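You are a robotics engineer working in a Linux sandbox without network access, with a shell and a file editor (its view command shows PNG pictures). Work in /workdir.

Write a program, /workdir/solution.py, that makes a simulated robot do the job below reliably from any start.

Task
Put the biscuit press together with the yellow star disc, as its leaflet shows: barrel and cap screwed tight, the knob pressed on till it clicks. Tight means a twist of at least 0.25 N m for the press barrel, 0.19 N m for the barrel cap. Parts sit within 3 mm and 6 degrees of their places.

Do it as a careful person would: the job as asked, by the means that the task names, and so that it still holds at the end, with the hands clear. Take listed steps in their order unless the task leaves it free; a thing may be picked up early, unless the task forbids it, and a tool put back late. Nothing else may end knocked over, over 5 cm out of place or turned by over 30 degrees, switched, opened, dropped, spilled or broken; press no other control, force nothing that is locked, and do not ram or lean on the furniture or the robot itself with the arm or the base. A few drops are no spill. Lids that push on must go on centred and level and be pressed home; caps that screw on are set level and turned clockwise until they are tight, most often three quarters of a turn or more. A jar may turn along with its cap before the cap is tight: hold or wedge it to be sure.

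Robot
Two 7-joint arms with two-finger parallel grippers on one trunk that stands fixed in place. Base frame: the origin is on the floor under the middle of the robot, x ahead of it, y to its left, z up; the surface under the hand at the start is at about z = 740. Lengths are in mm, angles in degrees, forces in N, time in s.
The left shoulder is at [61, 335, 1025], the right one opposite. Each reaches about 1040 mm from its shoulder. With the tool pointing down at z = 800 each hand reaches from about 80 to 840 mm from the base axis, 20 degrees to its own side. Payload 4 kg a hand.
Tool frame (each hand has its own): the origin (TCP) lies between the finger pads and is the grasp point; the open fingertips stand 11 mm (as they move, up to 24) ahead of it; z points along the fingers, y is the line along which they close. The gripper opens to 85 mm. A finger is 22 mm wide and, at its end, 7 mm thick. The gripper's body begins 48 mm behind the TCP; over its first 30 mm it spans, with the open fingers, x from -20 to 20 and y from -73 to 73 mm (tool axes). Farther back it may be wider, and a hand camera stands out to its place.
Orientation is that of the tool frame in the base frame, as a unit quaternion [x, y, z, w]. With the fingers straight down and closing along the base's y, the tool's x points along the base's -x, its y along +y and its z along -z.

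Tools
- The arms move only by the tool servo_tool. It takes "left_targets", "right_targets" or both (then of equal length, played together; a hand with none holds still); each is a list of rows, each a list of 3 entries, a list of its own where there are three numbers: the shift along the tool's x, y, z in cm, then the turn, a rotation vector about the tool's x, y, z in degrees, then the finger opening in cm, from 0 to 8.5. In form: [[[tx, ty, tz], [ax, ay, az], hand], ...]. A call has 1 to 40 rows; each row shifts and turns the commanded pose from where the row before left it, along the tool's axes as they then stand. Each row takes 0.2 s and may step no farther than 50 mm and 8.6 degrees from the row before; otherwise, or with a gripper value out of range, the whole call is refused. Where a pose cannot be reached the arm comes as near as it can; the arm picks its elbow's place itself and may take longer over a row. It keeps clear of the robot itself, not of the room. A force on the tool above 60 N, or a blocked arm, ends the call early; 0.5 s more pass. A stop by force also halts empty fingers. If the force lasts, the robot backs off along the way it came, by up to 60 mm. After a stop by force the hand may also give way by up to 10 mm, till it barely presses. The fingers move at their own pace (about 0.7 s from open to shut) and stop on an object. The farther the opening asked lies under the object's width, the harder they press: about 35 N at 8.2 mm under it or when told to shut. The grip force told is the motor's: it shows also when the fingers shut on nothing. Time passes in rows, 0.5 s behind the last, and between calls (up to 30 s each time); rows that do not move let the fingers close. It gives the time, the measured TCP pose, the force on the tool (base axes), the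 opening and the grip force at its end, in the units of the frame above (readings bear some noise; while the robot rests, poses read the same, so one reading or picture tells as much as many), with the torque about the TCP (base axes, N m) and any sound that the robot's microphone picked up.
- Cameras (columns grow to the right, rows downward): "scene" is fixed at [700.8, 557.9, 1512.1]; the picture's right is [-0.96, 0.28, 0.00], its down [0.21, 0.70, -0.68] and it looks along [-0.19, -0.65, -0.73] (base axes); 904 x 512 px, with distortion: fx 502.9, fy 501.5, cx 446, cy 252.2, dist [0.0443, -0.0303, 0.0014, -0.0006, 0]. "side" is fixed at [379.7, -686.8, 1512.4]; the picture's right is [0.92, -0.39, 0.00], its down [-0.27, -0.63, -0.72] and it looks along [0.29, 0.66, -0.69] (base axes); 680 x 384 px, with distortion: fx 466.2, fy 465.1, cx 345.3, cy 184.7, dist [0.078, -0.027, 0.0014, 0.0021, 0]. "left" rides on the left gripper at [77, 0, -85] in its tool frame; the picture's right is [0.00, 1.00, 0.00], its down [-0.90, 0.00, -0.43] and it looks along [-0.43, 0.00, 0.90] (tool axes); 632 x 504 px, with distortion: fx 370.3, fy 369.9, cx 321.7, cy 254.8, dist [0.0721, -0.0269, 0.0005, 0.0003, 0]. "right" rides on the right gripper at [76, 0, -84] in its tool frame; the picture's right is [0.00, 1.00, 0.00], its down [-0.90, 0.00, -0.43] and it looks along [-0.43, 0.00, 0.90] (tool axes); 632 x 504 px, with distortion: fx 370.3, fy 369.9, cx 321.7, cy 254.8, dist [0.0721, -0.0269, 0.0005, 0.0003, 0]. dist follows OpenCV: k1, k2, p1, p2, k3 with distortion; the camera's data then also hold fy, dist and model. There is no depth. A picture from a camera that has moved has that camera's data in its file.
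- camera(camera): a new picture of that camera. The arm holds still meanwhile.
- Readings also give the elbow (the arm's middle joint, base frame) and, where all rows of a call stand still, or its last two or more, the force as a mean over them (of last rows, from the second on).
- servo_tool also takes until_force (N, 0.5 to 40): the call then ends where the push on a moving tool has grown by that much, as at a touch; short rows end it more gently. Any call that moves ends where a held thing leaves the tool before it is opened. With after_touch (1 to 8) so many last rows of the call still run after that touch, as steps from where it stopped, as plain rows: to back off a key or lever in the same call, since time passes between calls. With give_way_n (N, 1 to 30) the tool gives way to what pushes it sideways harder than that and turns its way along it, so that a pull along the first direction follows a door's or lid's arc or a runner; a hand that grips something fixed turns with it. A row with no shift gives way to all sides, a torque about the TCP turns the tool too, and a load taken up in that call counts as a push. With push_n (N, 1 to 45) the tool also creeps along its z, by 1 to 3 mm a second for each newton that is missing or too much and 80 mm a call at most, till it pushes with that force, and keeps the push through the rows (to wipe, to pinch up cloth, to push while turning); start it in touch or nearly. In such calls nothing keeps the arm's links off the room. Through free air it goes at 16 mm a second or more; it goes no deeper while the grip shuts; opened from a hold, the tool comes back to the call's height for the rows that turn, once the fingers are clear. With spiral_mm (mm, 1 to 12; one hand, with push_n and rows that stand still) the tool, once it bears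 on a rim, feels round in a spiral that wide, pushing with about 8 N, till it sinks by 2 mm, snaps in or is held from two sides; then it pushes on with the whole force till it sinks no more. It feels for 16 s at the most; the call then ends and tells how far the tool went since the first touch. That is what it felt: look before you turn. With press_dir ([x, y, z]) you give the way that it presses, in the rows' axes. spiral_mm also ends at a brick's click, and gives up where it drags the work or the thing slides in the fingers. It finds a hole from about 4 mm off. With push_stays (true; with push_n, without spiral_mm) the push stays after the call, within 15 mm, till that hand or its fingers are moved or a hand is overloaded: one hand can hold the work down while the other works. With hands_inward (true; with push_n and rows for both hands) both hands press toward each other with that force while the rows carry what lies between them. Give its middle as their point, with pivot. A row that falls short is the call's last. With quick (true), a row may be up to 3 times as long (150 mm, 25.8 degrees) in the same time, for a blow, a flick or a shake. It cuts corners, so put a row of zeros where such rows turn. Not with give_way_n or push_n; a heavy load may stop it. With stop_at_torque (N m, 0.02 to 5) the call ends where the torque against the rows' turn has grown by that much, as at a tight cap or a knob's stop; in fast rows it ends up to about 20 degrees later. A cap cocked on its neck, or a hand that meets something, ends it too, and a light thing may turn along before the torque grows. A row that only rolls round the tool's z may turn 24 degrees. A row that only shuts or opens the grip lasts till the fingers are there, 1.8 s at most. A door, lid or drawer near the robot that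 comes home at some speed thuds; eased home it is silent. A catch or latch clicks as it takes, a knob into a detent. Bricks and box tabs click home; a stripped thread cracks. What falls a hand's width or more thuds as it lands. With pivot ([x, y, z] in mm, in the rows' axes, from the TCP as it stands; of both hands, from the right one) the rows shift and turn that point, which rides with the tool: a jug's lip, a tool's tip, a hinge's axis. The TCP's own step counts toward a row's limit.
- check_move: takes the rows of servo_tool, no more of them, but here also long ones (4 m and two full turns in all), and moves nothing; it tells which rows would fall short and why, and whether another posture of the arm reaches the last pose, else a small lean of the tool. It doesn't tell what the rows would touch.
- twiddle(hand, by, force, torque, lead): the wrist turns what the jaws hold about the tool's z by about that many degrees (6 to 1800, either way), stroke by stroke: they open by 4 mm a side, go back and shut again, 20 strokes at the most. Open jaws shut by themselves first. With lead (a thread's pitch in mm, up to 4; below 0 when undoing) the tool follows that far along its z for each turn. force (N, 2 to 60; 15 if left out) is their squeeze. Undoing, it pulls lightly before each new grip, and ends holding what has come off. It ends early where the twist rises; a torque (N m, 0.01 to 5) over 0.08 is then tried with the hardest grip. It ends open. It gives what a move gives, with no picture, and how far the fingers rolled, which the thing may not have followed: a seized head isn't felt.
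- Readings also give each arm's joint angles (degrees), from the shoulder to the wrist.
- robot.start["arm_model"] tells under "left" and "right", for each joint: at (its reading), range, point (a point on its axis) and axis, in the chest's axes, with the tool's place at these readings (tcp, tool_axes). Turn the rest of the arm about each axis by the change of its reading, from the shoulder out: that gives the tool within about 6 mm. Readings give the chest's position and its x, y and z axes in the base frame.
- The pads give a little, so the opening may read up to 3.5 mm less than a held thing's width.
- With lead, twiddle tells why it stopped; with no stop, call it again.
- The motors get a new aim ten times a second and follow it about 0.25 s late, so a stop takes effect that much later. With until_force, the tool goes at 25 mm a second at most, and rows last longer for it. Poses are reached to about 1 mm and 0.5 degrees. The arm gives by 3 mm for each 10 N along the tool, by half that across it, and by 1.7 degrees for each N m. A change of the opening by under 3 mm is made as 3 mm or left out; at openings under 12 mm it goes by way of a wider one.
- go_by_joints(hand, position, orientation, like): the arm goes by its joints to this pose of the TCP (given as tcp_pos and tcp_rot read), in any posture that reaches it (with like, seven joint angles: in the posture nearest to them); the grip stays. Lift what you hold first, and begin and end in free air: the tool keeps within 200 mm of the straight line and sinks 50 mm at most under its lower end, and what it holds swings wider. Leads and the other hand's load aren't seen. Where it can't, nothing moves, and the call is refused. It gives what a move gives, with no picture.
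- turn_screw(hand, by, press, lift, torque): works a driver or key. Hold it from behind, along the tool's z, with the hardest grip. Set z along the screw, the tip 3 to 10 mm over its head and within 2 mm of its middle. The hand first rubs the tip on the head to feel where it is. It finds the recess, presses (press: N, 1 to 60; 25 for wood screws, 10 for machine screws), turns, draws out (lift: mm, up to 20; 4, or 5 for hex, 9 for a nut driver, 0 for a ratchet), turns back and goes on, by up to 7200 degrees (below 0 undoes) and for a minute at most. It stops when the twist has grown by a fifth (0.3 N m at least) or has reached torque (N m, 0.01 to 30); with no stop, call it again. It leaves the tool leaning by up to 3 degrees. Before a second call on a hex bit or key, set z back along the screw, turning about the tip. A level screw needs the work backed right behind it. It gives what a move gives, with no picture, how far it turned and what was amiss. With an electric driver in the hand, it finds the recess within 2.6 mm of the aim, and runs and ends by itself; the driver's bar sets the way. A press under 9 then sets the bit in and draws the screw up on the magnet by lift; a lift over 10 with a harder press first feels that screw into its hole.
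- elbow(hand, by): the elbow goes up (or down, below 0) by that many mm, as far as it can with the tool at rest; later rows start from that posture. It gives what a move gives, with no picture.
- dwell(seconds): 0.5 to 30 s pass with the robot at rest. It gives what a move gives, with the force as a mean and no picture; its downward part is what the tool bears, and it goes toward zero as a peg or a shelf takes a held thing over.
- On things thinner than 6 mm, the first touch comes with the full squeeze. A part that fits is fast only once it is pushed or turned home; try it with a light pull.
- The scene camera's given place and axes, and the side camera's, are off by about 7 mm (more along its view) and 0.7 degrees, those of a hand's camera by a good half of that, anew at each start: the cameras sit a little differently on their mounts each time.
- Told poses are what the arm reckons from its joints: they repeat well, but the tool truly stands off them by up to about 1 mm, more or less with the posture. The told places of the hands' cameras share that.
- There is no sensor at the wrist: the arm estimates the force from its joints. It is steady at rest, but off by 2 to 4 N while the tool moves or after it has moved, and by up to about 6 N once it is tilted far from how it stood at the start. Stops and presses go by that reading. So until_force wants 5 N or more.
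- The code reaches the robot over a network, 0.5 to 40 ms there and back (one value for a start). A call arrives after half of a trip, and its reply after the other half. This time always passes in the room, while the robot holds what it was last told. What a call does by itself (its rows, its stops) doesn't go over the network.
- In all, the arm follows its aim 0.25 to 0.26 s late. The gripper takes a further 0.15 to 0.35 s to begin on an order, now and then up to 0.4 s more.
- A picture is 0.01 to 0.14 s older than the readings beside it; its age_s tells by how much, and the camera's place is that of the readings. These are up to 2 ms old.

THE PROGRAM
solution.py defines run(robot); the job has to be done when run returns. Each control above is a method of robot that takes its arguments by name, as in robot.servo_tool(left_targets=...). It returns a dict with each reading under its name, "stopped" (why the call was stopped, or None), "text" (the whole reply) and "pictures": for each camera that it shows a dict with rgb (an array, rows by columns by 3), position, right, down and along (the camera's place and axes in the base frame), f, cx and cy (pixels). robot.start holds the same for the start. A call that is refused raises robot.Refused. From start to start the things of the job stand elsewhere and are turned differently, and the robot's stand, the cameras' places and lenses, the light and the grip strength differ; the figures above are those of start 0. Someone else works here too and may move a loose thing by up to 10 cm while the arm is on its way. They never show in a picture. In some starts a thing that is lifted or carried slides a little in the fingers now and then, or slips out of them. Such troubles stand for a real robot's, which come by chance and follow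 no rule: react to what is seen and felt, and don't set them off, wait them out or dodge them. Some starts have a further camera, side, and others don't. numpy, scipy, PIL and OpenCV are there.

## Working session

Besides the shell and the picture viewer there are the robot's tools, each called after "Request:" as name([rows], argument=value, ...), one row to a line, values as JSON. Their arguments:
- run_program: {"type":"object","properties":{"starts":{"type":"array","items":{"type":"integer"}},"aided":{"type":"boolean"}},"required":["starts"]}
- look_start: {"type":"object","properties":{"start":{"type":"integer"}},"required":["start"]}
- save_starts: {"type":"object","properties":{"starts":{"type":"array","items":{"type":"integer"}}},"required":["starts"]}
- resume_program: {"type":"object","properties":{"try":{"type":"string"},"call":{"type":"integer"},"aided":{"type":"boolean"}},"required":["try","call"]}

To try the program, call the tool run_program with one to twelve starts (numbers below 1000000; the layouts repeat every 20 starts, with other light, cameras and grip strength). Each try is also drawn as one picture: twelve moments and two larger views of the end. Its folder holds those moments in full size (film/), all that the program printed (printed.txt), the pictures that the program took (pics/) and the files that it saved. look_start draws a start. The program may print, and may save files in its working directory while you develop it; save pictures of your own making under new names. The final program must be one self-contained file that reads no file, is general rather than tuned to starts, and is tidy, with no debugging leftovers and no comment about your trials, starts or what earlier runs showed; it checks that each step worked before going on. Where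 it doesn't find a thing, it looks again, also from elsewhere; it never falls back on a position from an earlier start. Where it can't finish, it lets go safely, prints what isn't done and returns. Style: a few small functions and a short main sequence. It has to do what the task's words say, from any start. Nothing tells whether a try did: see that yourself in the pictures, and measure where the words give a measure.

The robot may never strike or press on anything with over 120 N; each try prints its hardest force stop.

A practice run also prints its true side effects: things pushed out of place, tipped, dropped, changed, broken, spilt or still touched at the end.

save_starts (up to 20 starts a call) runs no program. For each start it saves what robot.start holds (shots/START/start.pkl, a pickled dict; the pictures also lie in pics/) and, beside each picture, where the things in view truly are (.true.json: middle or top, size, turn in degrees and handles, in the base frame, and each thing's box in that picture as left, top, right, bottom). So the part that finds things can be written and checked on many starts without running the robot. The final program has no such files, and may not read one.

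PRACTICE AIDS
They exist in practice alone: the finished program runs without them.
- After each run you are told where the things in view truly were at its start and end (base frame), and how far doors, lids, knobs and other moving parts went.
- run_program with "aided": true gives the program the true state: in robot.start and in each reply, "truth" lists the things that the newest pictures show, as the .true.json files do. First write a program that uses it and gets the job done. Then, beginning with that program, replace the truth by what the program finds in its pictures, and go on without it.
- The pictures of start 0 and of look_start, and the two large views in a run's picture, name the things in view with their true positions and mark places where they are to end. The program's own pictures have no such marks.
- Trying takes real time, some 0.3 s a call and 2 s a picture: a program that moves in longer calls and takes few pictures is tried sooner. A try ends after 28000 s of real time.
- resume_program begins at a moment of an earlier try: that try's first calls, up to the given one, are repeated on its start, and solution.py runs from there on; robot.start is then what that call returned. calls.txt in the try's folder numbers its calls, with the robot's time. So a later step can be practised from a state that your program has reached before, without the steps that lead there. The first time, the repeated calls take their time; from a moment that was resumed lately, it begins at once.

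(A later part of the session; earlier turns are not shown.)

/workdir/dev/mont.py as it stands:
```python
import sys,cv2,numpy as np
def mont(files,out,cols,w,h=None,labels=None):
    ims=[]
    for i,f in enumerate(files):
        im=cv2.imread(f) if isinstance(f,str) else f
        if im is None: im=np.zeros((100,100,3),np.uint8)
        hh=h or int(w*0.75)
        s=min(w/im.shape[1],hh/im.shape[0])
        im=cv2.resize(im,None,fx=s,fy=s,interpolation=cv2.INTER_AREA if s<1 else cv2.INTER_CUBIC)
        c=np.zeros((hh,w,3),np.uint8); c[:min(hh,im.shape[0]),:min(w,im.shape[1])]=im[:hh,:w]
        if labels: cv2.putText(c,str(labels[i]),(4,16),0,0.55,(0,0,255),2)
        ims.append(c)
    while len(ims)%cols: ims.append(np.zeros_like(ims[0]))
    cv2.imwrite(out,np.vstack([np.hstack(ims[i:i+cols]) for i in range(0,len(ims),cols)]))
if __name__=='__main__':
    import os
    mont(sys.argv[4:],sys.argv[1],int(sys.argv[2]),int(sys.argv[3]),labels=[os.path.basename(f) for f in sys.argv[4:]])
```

View /workdir/dev/m1.png

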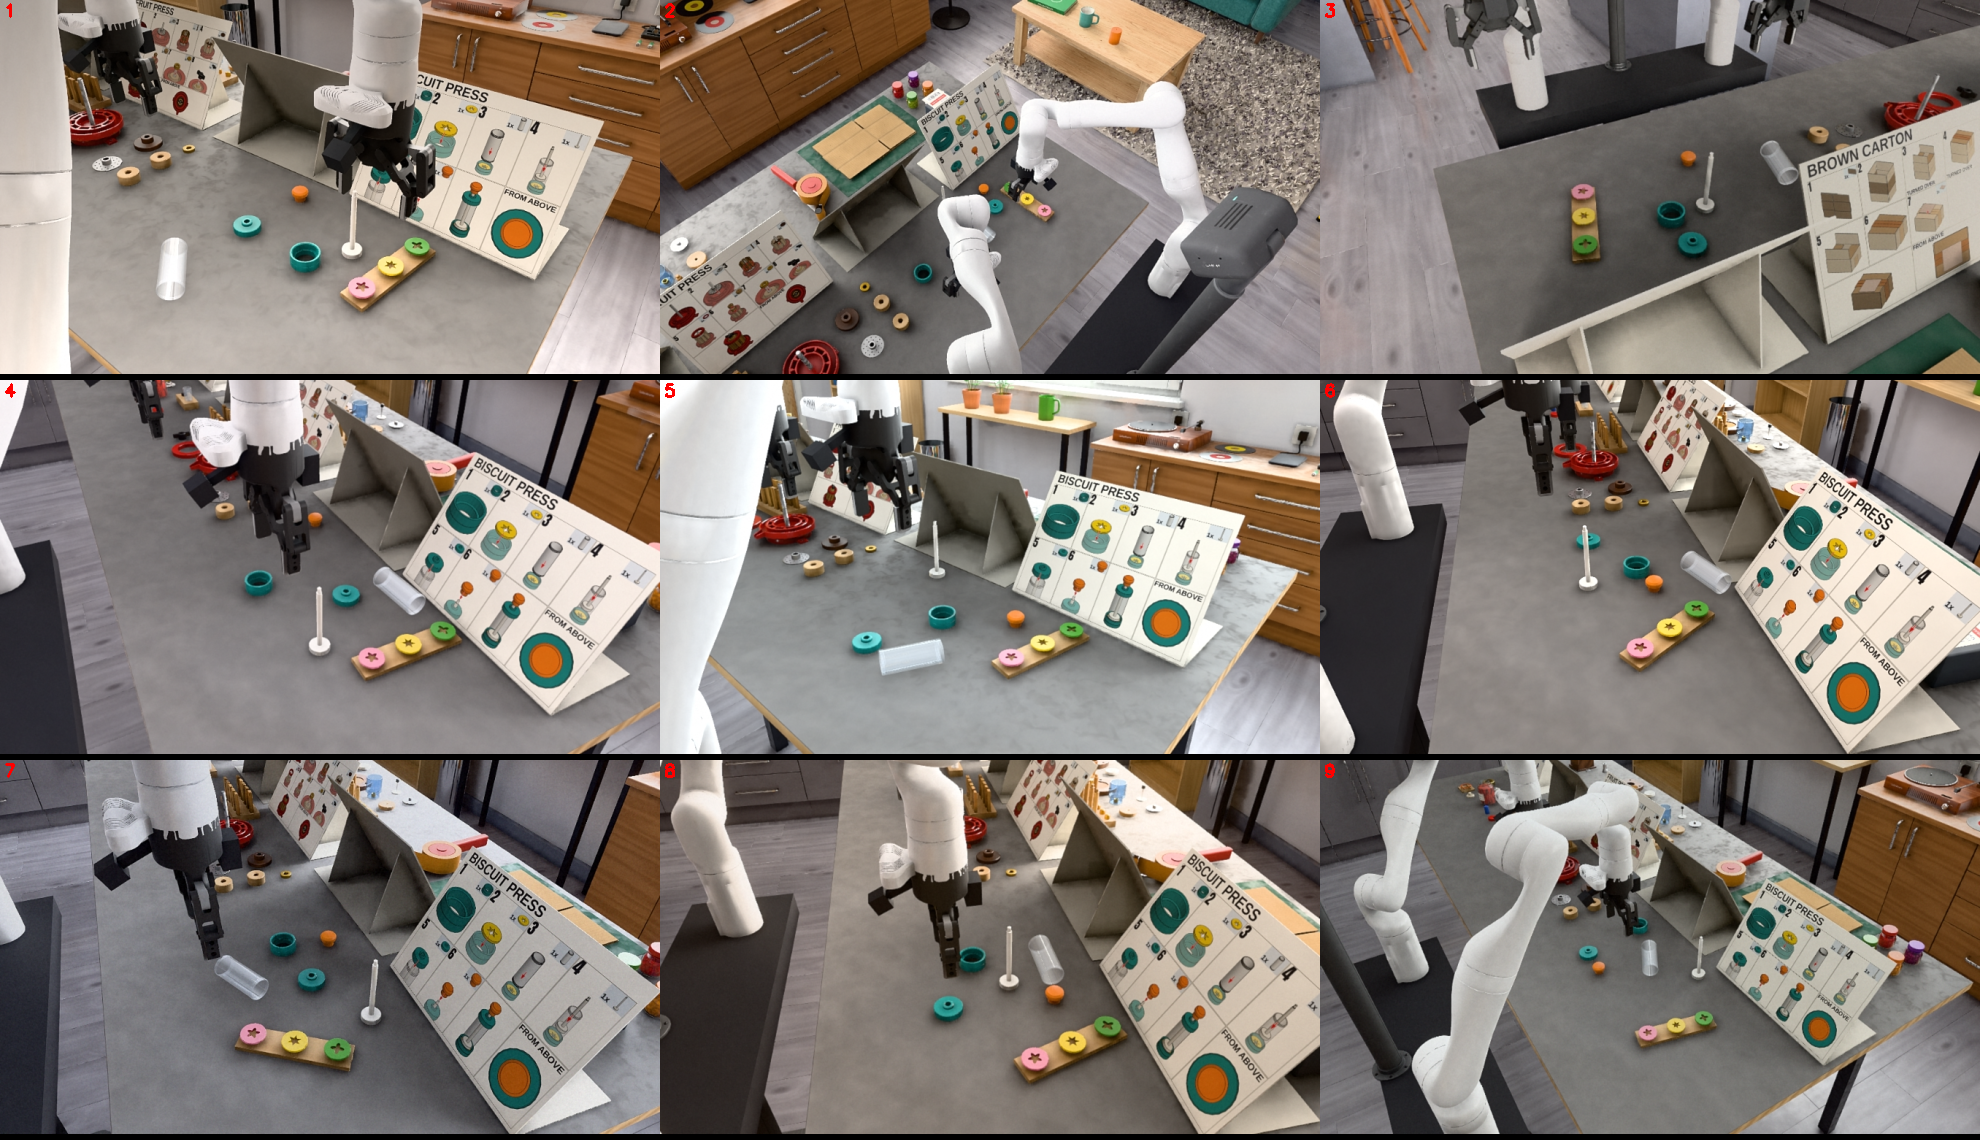

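View /workdir/dev/m2.png

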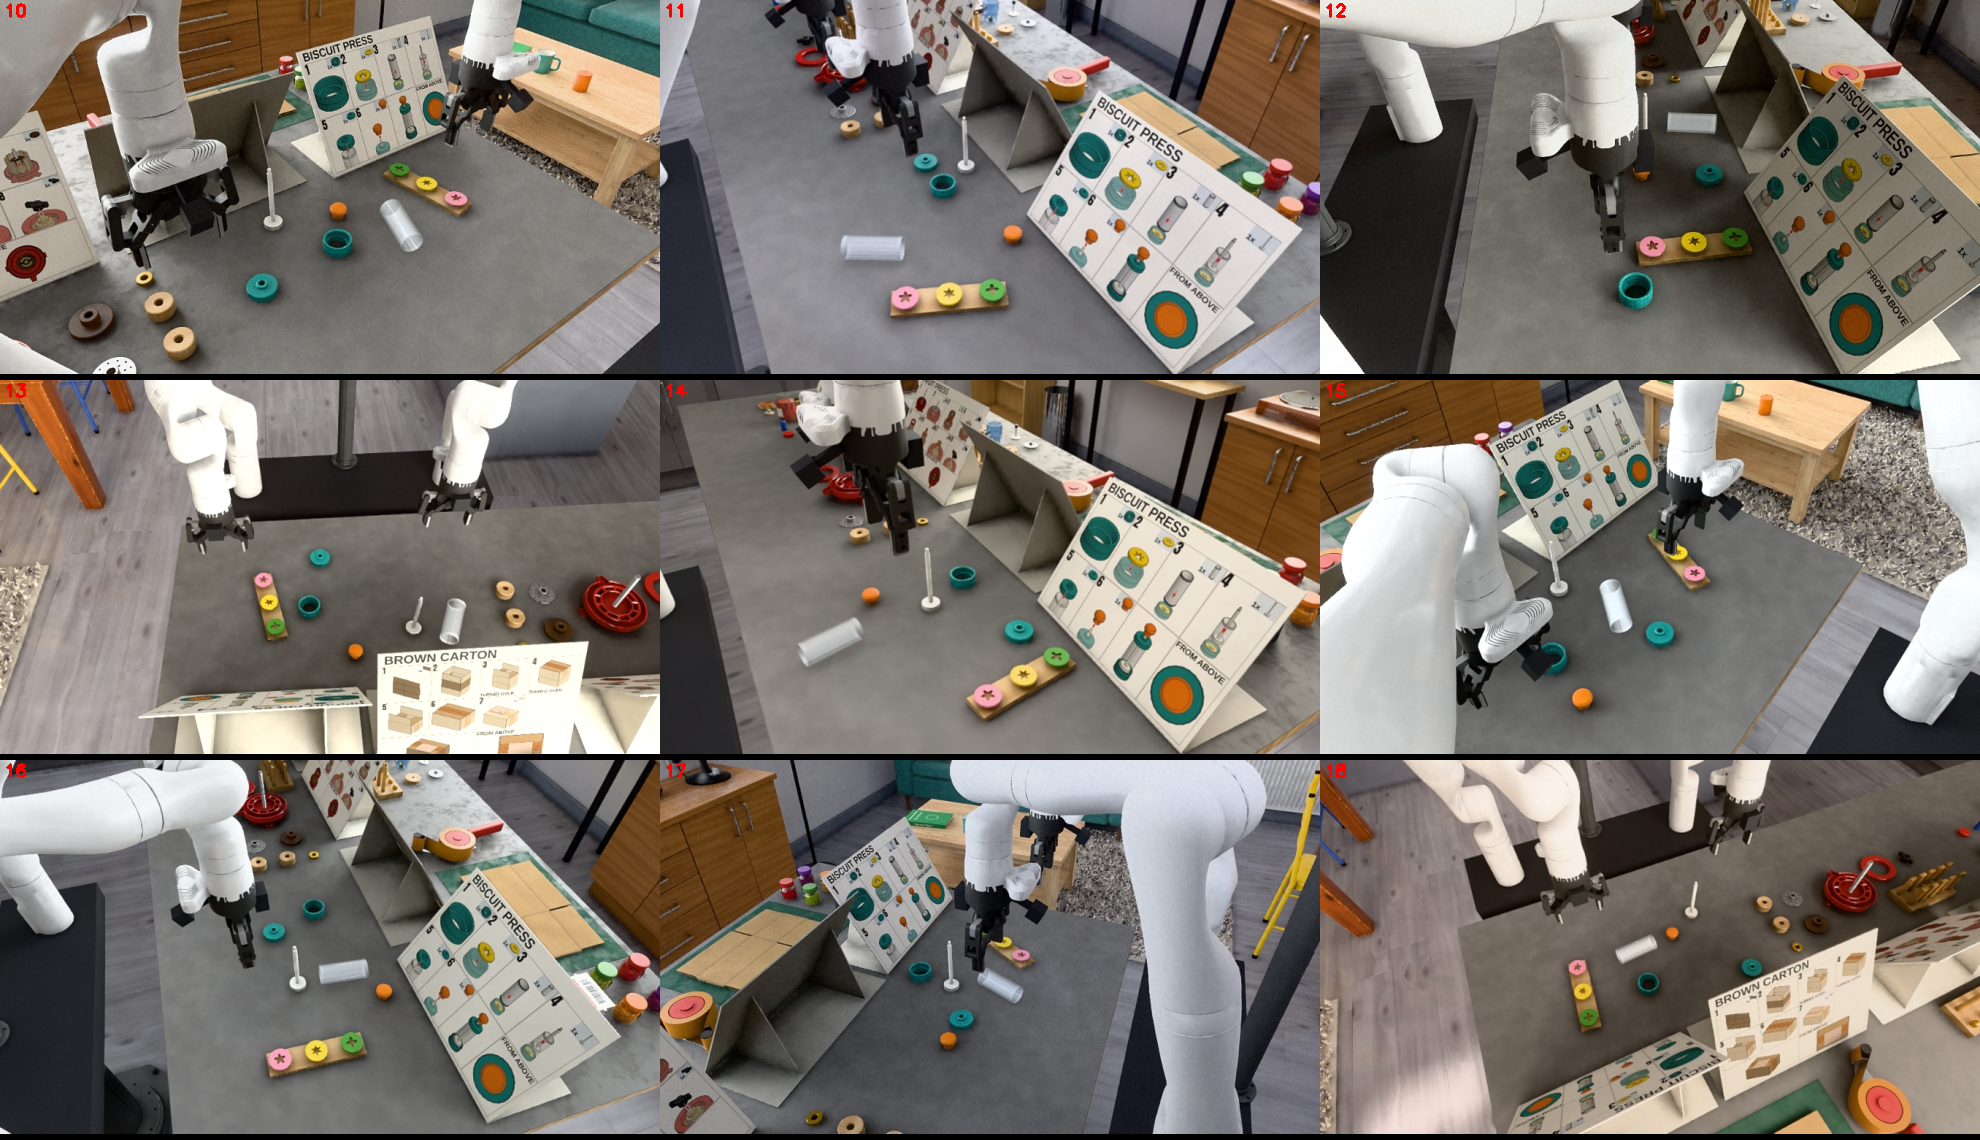

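```bash
cd /workdir; cat > dev/lib0.py <<'E'
import numpy as np, cv2, pickle
from scipy.spatial.transform import Rotation as Rot
np.set_printoptions(precision=2,suppress=True,linewidth=160)
DOWN=np.diag([-1.,1,-1])
def rz(a): return Rot.from_euler('z',a,degrees=True).as_matrix()
def ry(a): return Rot.from_euler('y',a,degrees=True).as_matrix()
def rx(a): return Rot.from_euler('x',a,degrees=True).as_matrix()
class Arm:
    def __init__(s,robot,side):
        s.robot,s.side=robot,side; s.last=robot.start; s.grip=min(85,s.last[side+'_gripper_width'])
    def get(s,k): return np.array(s.last[s.side+'_'+k])
    @property
    def p(s): return s.get('tcp_pos')
    @property
    def R(s): return Rot.from_quat(s.get('tcp_rot')).as_matrix()
    def rows(s,p,R,mm=40,deg=8,p0=None,R0=None):
        p0=s.p if p0 is None else p0; R0=s.R if R0 is None else R0
        p=np.array(p,float)
        rv=Rot.from_matrix(R0.T@R).as_rotvec()
        n=int(max(1,np.ceil(np.linalg.norm(p-p0)/mm),np.ceil(np.degrees(np.linalg.norm(rv))/deg)))
        out=[]
        for i in range(n):
            Ri=R0@Rot.from_rotvec(rv*i/n).as_matrix()
            out.append([list(Ri.T@(p-p0)/n/10),list(np.degrees(rv/n)),s.grip/10])
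        return out
    def run(s,rows,**kw):
        for i in range(0,len(rows),40):
            s.last=s.robot.servo_tool(**{s.side+'_targets':rows[i:i+40]},**kw)
            if s.last['stopped']: break
        return s.last
    def move(s,p,R=None,mm=40,deg=8,grip=None,**kw):
        if grip is not None: s.grip=grip
        R=s.R if R is None else R
        r=s.run(s.rows(p,R,mm,deg),**kw)
        print(s.side,'move',np.array(p),'->',s.p,'dR',np.degrees(Rot.from_matrix(R.T@s.R).as_rotvec()),'F',s.get('wrist_force'),'T',s.get('ft_torque'),'w',s.get('gripper_width'),s.get('gripper_force'),'t',r['time'],r['stopped'],'J',s.get('joint angles'))
        return r
    def still(s,n=1,grip=None,**kw):
        if grip is not None: s.grip=grip
        r=s.run([[[0,0,0],[0,0,0],s.grip/10]]*n,**kw)
        print(s.side,'still',s.p,'F',s.get('wrist_force'),'T',s.get('ft_torque'),'w',s.get('gripper_width'),s.get('gripper_force'),'t',r['time'],r['stopped'])
        return r
    def look(s):
        r=s.robot.camera(camera=s.side); return r
def T(r,name):
    for t in r['truth'] if isinstance(r['truth'],list) else r['truth']['things']:
        if name in t['name']: return t
E
cat dev/lib0.py > solution.py; cat >> solution.py <<'E'
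def run(robot):
    print(robot.start['truth'])
    R=Arm(robot,'right'); L=Arm(robot,'left')
    r=R.move([640,-200,980],ry(-35)@DOWN); print(r['text']); print(r.keys(), r['pictures'].keys())
    r=R.look(); print(r['text'])
    R.move([680,-330,960],ry(-35)@DOWN); R.look()
    R.move([700,-170,950],ry(-35)@DOWN); R.look()
    R.move([582,-317,900],DOWN)
    R.move([582,-317,800],DOWN); R.look()
    R.move([625,-225,810],DOWN); R.look()
    R.move([503,-102,830],DOWN); R.look()
    R.move([503,-102,830],rz(-23)@DOWN); R.look()
    R.move([503,-102,830],rz(67)@DOWN); R.look()
    R.move([459,-290,1000],DOWN)
    L.move([511,40,820],DOWN); L.look()
    L.move([480,40,790],ry(-35)@DOWN); L.look()
    L.move([550,64,900],ry(-35)@DOWN);
    L.move([650,64,900],ry(-35)@DOWN); L.look()
    L.move([600,244,900],DOWN)
    L.move([651,244,800],DOWN); L.look()
    L.move([620,244,790],ry(-35)@DOWN); L.look()
    L.move([500,244,950],DOWN)
E
```

```text
(no output)
```

Request:
run_program(starts=[0], aided=true)

```text
start 0: the program ran to its end; ended at 31 s after 31 calls; force stops 0; side effects: none; picture: runs/002_start0/film.png
truly, at the start (base frame, mm): biscuit press foot middle [582.0, -317.0, 752.0], turned -86.0 degrees; yellow star disc middle [625.0, -225.0, 761.0], turned 90.0 degrees; press plunger middle [691.0, 64.0, 813.0], turned -171.0 degrees; press barrel middle [503.0, -102.0, 763.0], turned 157.0 degrees; barrel cap middle [651.0, 244.0, 750.0], turned 109.0 degrees; plunger knob middle [511.0, 40.0, 754.0], turned 77.0 degrees; pink flower disc middle [547.0, -225.0, 761.0], turned 90.0 degrees; disc rest middle [625.0, -225.0, 749.0], turned -180.0 degrees; green clover disc middle [703.0, -225.0, 761.0], turned 90.0 degrees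; pressing block middle [530.0, 385.0, 752.0], turned 90.0 degrees; pressing block middle [620.0, 385.0, 752.0], turned 90.0 degrees; biscuit press leaflet middle [845.0, -260.0, 873.0], turned -89.0 degrees
truly, at the end (base frame, mm): biscuit press foot middle [582.0, -317.0, 752.0], turned -86.0 degrees; yellow star disc middle [625.0, -225.0, 761.0], turned 90.0 degrees; press plunger middle [691.0, 64.0, 813.0], turned -171.0 degrees; press barrel middle [503.0, -102.0, 763.0], turned 157.0 degrees; barrel cap middle [651.0, 244.0, 750.0], turned 109.0 degrees; plunger knob middle [511.0, 40.0, 754.0], turned 77.0 degrees; pressing block middle [530.0, 385.0, 752.0], turned 90.0 degrees; pink flower disc middle [547.0, -225.0, 761.0], turned 90.0 degrees; pressing block middle [620.0, 385.0, 752.0], turned 90.0 degrees; disc rest middle [625.0, -225.0, 749.0], turned -180.0 degrees; thrust collar middle [705.0, 385.0, 744.0], turned 90.0 degrees; strainer plate middle [540.0, 490.0, 748.0], turned 90.0 degrees; green clover disc middle [703.0, -225.0, 761.0], turned 90.0 degrees; biscuit press leaflet middle [845.0, -260.0, 873.0], turned -89.0 degrees; carton leaflet middle [886.0, 180.0, 873.0], turned 90.0 degrees
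6.7  799.9] dR [0.23 0.   0.  ] F [0.9 0.4 1.5] T [-0.04  0.3  -0.15] w 85.3 0.0 t 7.8 None J [-29.2  60.7 -60.   87.8  56.4  65.5 137. ]
right move [ 625 -225  810] -> [ 625.2 -225.7  810.4] dR [0.11 0.11 0.11] F [ 1.1 -1.3 -1. ] T [ 0.25  0.22 -0.02] w 85.3 0.0 t 9.0 None J [-15.7  63.3 -58.6  74.6  53.8  70.8 135. ]
right move [ 503 -102  830] -> [ 502.  -102.1  830.6] dR [ 0.11 -0.34  0.  ] F [ 2.1 -1.5  0.1] T [ 0.08  0.29 -0.12] w 85.3 0.0 t 10.5 None J [ -5.2  55.  -60.1  92.1  52.1  64.5 111.4]
right move [ 503 -102  830] -> [ 503.7 -102.3  829.5] dR [-0.16  0.38 -0.04] F [-0.6  0.6  0.8] T [-0.03  0.05 -0.03] w 85.3 0.1 t 11.7 None J [ -4.   53.3 -56.1  91.6  48.3  62.2  91.7]
right move [ 503 -102  830] -> [ 502.2 -101.8  829.8] dR [ 0.22 -0.13 -0.32] F [-0.2 -0.7 -0.4] T [ 0.16  0.05 -0.09] w 85.3 0.0 t 14.6 None J [ -8.6  62.6 -72.2  92.   62.1  73.2 172.5]
right move [ 459 -290 1000] -> [ 458.2 -289.3 1000.3] dR [-0.11  0.23  0.46] F [-0.4 -1.   0.9] T [ 0.21  0.07 -0.23] w 85.3 0.0 t 17.1 None J [-42.1  36.3 -78.6  95.8  36.   78.7 137.4]
left move [511  40 820] -> [511.5  39.5 820.5] dR [-0.11  0.11 -0.11] F [0.9 3.4 0.1] T [-0.42  0.24 -0.03] w 85.3 0.0 t 19.0 None J [ 18.5  47.1 -25.1  84.1  22.7  54.  129.8]
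left move [480  40 790] -> [480.4  41.1 790.2] dR [ 0.22  0.2  -0.07] F [-0.2  1.7  1.6] T [-0.17  0.24  0.12] w 85.3 0.2 t 20.9 None J [ 79.3  48.1  43.1 121.3  45.2  -4.7  80.8]
left move [550  64 900] -> [548.4  62.8 899.1] dR [ 0.07 -0.17  0.22] F [0.2 1.  0.3] T [-0.09  0.11  0.01] w 85.3 0.0 t 23.1 None J [ 52.9  29.7  17.2 110.9  47.4  18.2  97.8]
left move [650  64 900] -> [650.4  64.3 899.9] dR [ 0.07 -0.17  0.22] F [-0.3  1.8  1.2] T [-0.2   0.04 -0.02] w 85.3 0.1 t 24.3 None J [ 36.4  37.1   5.9  94.2  39.4  23.3 114.5]
left move [600 244 900] -> [599.1 243.3 900.4] dR [ 0.23 -0.11 -0.23] F [-0.3  1.6 -1.7] T [-0.22 -0.15  0.09] w 85.3 0.0 t 26.0 None J [ -2.4  40.9 -20.5  77.3  14.5  64.2 160.1]
left move [651 244 800] -> [651.1 244.5 800.3] dR [-0.11  0.34 -0.11] F [-0.7  1.8 -1.5] T [-0.27 -0.06  0.02] w 85.3 0.1 t 27.2 None J [ -0.9  54.4 -18.7  69.6  17.7  59.  160.2]
left move [620 244 790] -> [619.9 244.  789.8] dR [ 0.14 -0.28  0.07] F [2.  1.2 2.5] T [-0.15  0.4   0.02] w 85.3 0.1 t 29.1 None J [ 29.5  43.8  24.2 118.4  26.7 -16.1 135.5]
left move [500 244 950] -> [499.8 243.5 950.4] dR [-0.11 -0.46 -0.23] F [ 1.2  2.3 -2.3] T [-0.27  0.22 -0.01] w 85.3 0.0 t 31.1 None J [ -7.5  26.5 -27.1  94.   13.6  62.3 156.3]
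```

```bash
cd /workdir; ls runs/002_start0 runs/002_start0/*/; head -c 5000 runs/002_start0/printed.txt | tail -c 3200; cat runs/002_start0/calls.txt | head -20
```

```text
runs/002_start0:
calls.txt
film
film.png
pics
printed.txt
solution.py

runs/002_start0/film/:
00_0s.png
01_7s.png
02_7s.png
03_12s.png
04_12s.png
05_17s.png
06_17s.png
07_23s.png
08_23s.png
09_29s.png
10_29s.png
11_31s.png

runs/002_start0/pics/:
000_left.json
000_left.png
000_right.json
000_right.png
000_scene.json
000_scene.png
000_side.json
000_side.png
002_right.json
002_right.png
004_right.json
004_right.png
006_right.json
006_right.png
010_right.json
010_right.png
012_right.json
012_right.png
014_right.json
014_right.png
017_right.json
017_right.png
019_right.json
019_right.png
023_left.json
023_left.png
025_left.json
025_left.png
029_left.json
029_left.png
032_left.json
032_left.png
035_left.json
035_left.png
3 0.09 0.11] F [-2.3 -1.6  0. ] T [ 0.37 -0.16  0.22] w 85.3 0.0 t 1.9 None J [-21.1  37.2 -61.6 100.2  73.1  48.  106.9]
time: 1.9
left_tcp_pos: [444.4, 118.8, 1064.9]
left_tcp_rot: [-0.002, 1.0, 0.0, 0.0]
left_wrist_force: [-0.6, 0.0, -1.2]
left_ft_torque: [0.04, -0.03, 0.02]
left_gripper_width: 85.3
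left_gripper_force: 0.1
left_joint angles: [7.5, 20.7, -31.0, 80.7, 10.6, 81.6, 141.3]
left_elbow: [205.1, 316.9, 1419.8]
right_tcp_pos: [639.9, -199.8, 979.3]
right_tcp_rot: [0.001, 0.954, 0.0, 0.3]
right_wrist_force: [-2.3, -1.6, 0.0]
right_ft_torque: [0.37, -0.16, 0.22]
right_gripper_width: 85.3
right_gripper_force: 0.0
right_joint angles: [-21.1, 37.2, -61.6, 100.2, 73.1, 48.0, 106.9]
right_elbow: [290.1, -427.9, 1363.0]
right joints allow a turn about the tool's z of: [360.0, -70.0]
chest position: [0.0, -0.1, 1024.7]
chest axes: [[1.0, 0.0001, 0.0001], [-0.0001, 1.0, 0.0], [-0.0001, 0.0, 1.0]]
dict_keys(['stopped', 'text', 'time', 'left_tcp_pos', 'left_tcp_rot', 'left_wrist_force', 'left_ft_torque', 'left_gripper_width', 'left_gripper_force', 'left_joint angles', 'left_elbow', 'right_tcp_pos', 'right_tcp_rot', 'right_wrist_force', 'right_ft_torque', 'right_gripper_width', 'right_gripper_force', 'right_joint angles', 'right_elbow', "right joints allow a turn about the tool's z of", 'chest position', 'chest axes', 'truth', 'pictures']) dict_keys([])
taken
right move [ 680 -330  960] -> [ 680.1 -329.5  960.7] dR [-0.25 -0.02 -0.04] F [-2.6 -0.9 -1.3] T [ 0.24 -0.15  0.18] w 85.3 0.1 t 3.2 None J [-37.9  42.5 -63.   98.2  72.7  41.  123.5]
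right move [ 700 -170  950] -> [ 700.5 -169.8  949.5] dR [ 0.11 -0.02 -0.03] F [-1.5 -1.9  0.2] T [ 0.45 -0.05  0.37] w 85.3 0.0 t 4.9 None J [-12.5  45.7 -56.3  89.5  76.7  50.  108.1]
right move [ 582 -317  900] -> [ 581.9 -317.5  900. ] dR [0.   0.11 0.  ] F [ 1.1 -1.   0.9] T [ 0.22  0.22 -0.11] w 85.3 0.0 t 6.6 None J [-30.6  53.2 -65.3  81.7  48.5  75.9 142.6]
right move [ 582 -317  800] -> [ 582.  -316.7  799.9] dR [0.23 0.   0.  ] F [0.9 0.4 1.5] T [-0.04  0.3  -0.15] w 85.3 0.0 t 7.8 None J [-29.2  60.7 -60.   87.8  56.4  65.5 137. ]
right move [ 625 -225  810] -> [ 625.2 -225.7  810.4] dR [0.11 0.11 0.11] F [ 1.1 -1.3 -1. ] T [ 0.25  0.22 -0.02] w 85.3 0.0 t 9.0 None J [-15.7  63.3 -58.6  74.6  53.8  70.8 135. ]
right move [ 503 -102  830] -> [ 502.  -102.1  830.6] dR [ 0.11 -0.34  0.  ] F [ 2.1 -1.5  0.1] T [ 0.08  0.29 -0.12] w 85.3 0.0 t 10.5 None J [ -5.2  55.  -60.1  92.1  52.1  64.5 111.4]
right move [ 503 -102  830] -> [ 503.7 -102.3  829.5] dR [-0.16  0.38 -0.04] F [-0.6  0.6  0.8] T [-0.03  0.05 -0.03] w 85.3 0.1 t 11.7 None J [ -4.   53.3 -56.1  91.6  48.3  62.2  91.7]
right move [ 503 -102  830] -> [ 502.2 -101.8  829.8] dR [ 0.22 -0.13 -0.32] F [-0.2 -0.7 -0.4] T [ 0.16  0.05 -0.09] w 85.3 0.0 t 14.6 None J [ -8.6  62.6 -72.2  92.   62.1  73.2 172.5]
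right move [ 459 -290 1000] -> [ 458.2 -289.3 1000.3] dR [-0.11  0.23  0.46] F [-0.4 -1.   0.9] T [ 0.21  0.07 -0.23] w 85.3 0.0 t 17.1 None J [-42.1  36.3 -78.6  95.8  36.   78.7 137.4]
left move [511  40 820] -> [511.5  39.5 820.5] dR [-0.11  0.11 -0.11] F [0.9 3.4 0.1] T [-0.42  0.24 -0.03] w 85.3 0.0 t 19.0 None J [ 18.5  47.1 -25.1  81 1.9 s servo_tool
2 1.9 s camera
3 3.2 s servo_tool
4 3.2 s camera
5 4.9 s servo_tool
6 4.9 s camera
7 6.6 s servo_tool
8 7.8 s servo_tool
9 7.8 s camera
10 9.0 s servo_tool
11 9.0 s camera
12 10.5 s servo_tool
13 10.6 s camera
14 11.7 s servo_tool
15 11.7 s camera
16 14.6 s servo_tool
17 14.6 s camera
18 17.1 s servo_tool
19 19.0 s servo_tool
20 19.0 s camera
```

```bash
cd /workdir; python3 -c "
import sys,cv2; sys.path.insert(0,'dev')
from mont import mont
d='runs/002_start0/pics/'
mont([cv2.imread(d+f)[::-1,::-1].copy() for f in ['002_right.png','004_right.png','006_right.png']],'dev/m1.png',2,950,760)
mont([d+f for f in ['010_right.png','012_right.png','014_right.png','017_right.png']],'dev/m2.png',2,950,760)
mont([d+f for f in ['019_right.png','023_left.png','025_left.png','029_left.png','032_left.png','035_left.png']],'dev/m3.png',3,660,526)
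"
```

```text
(no output)
```

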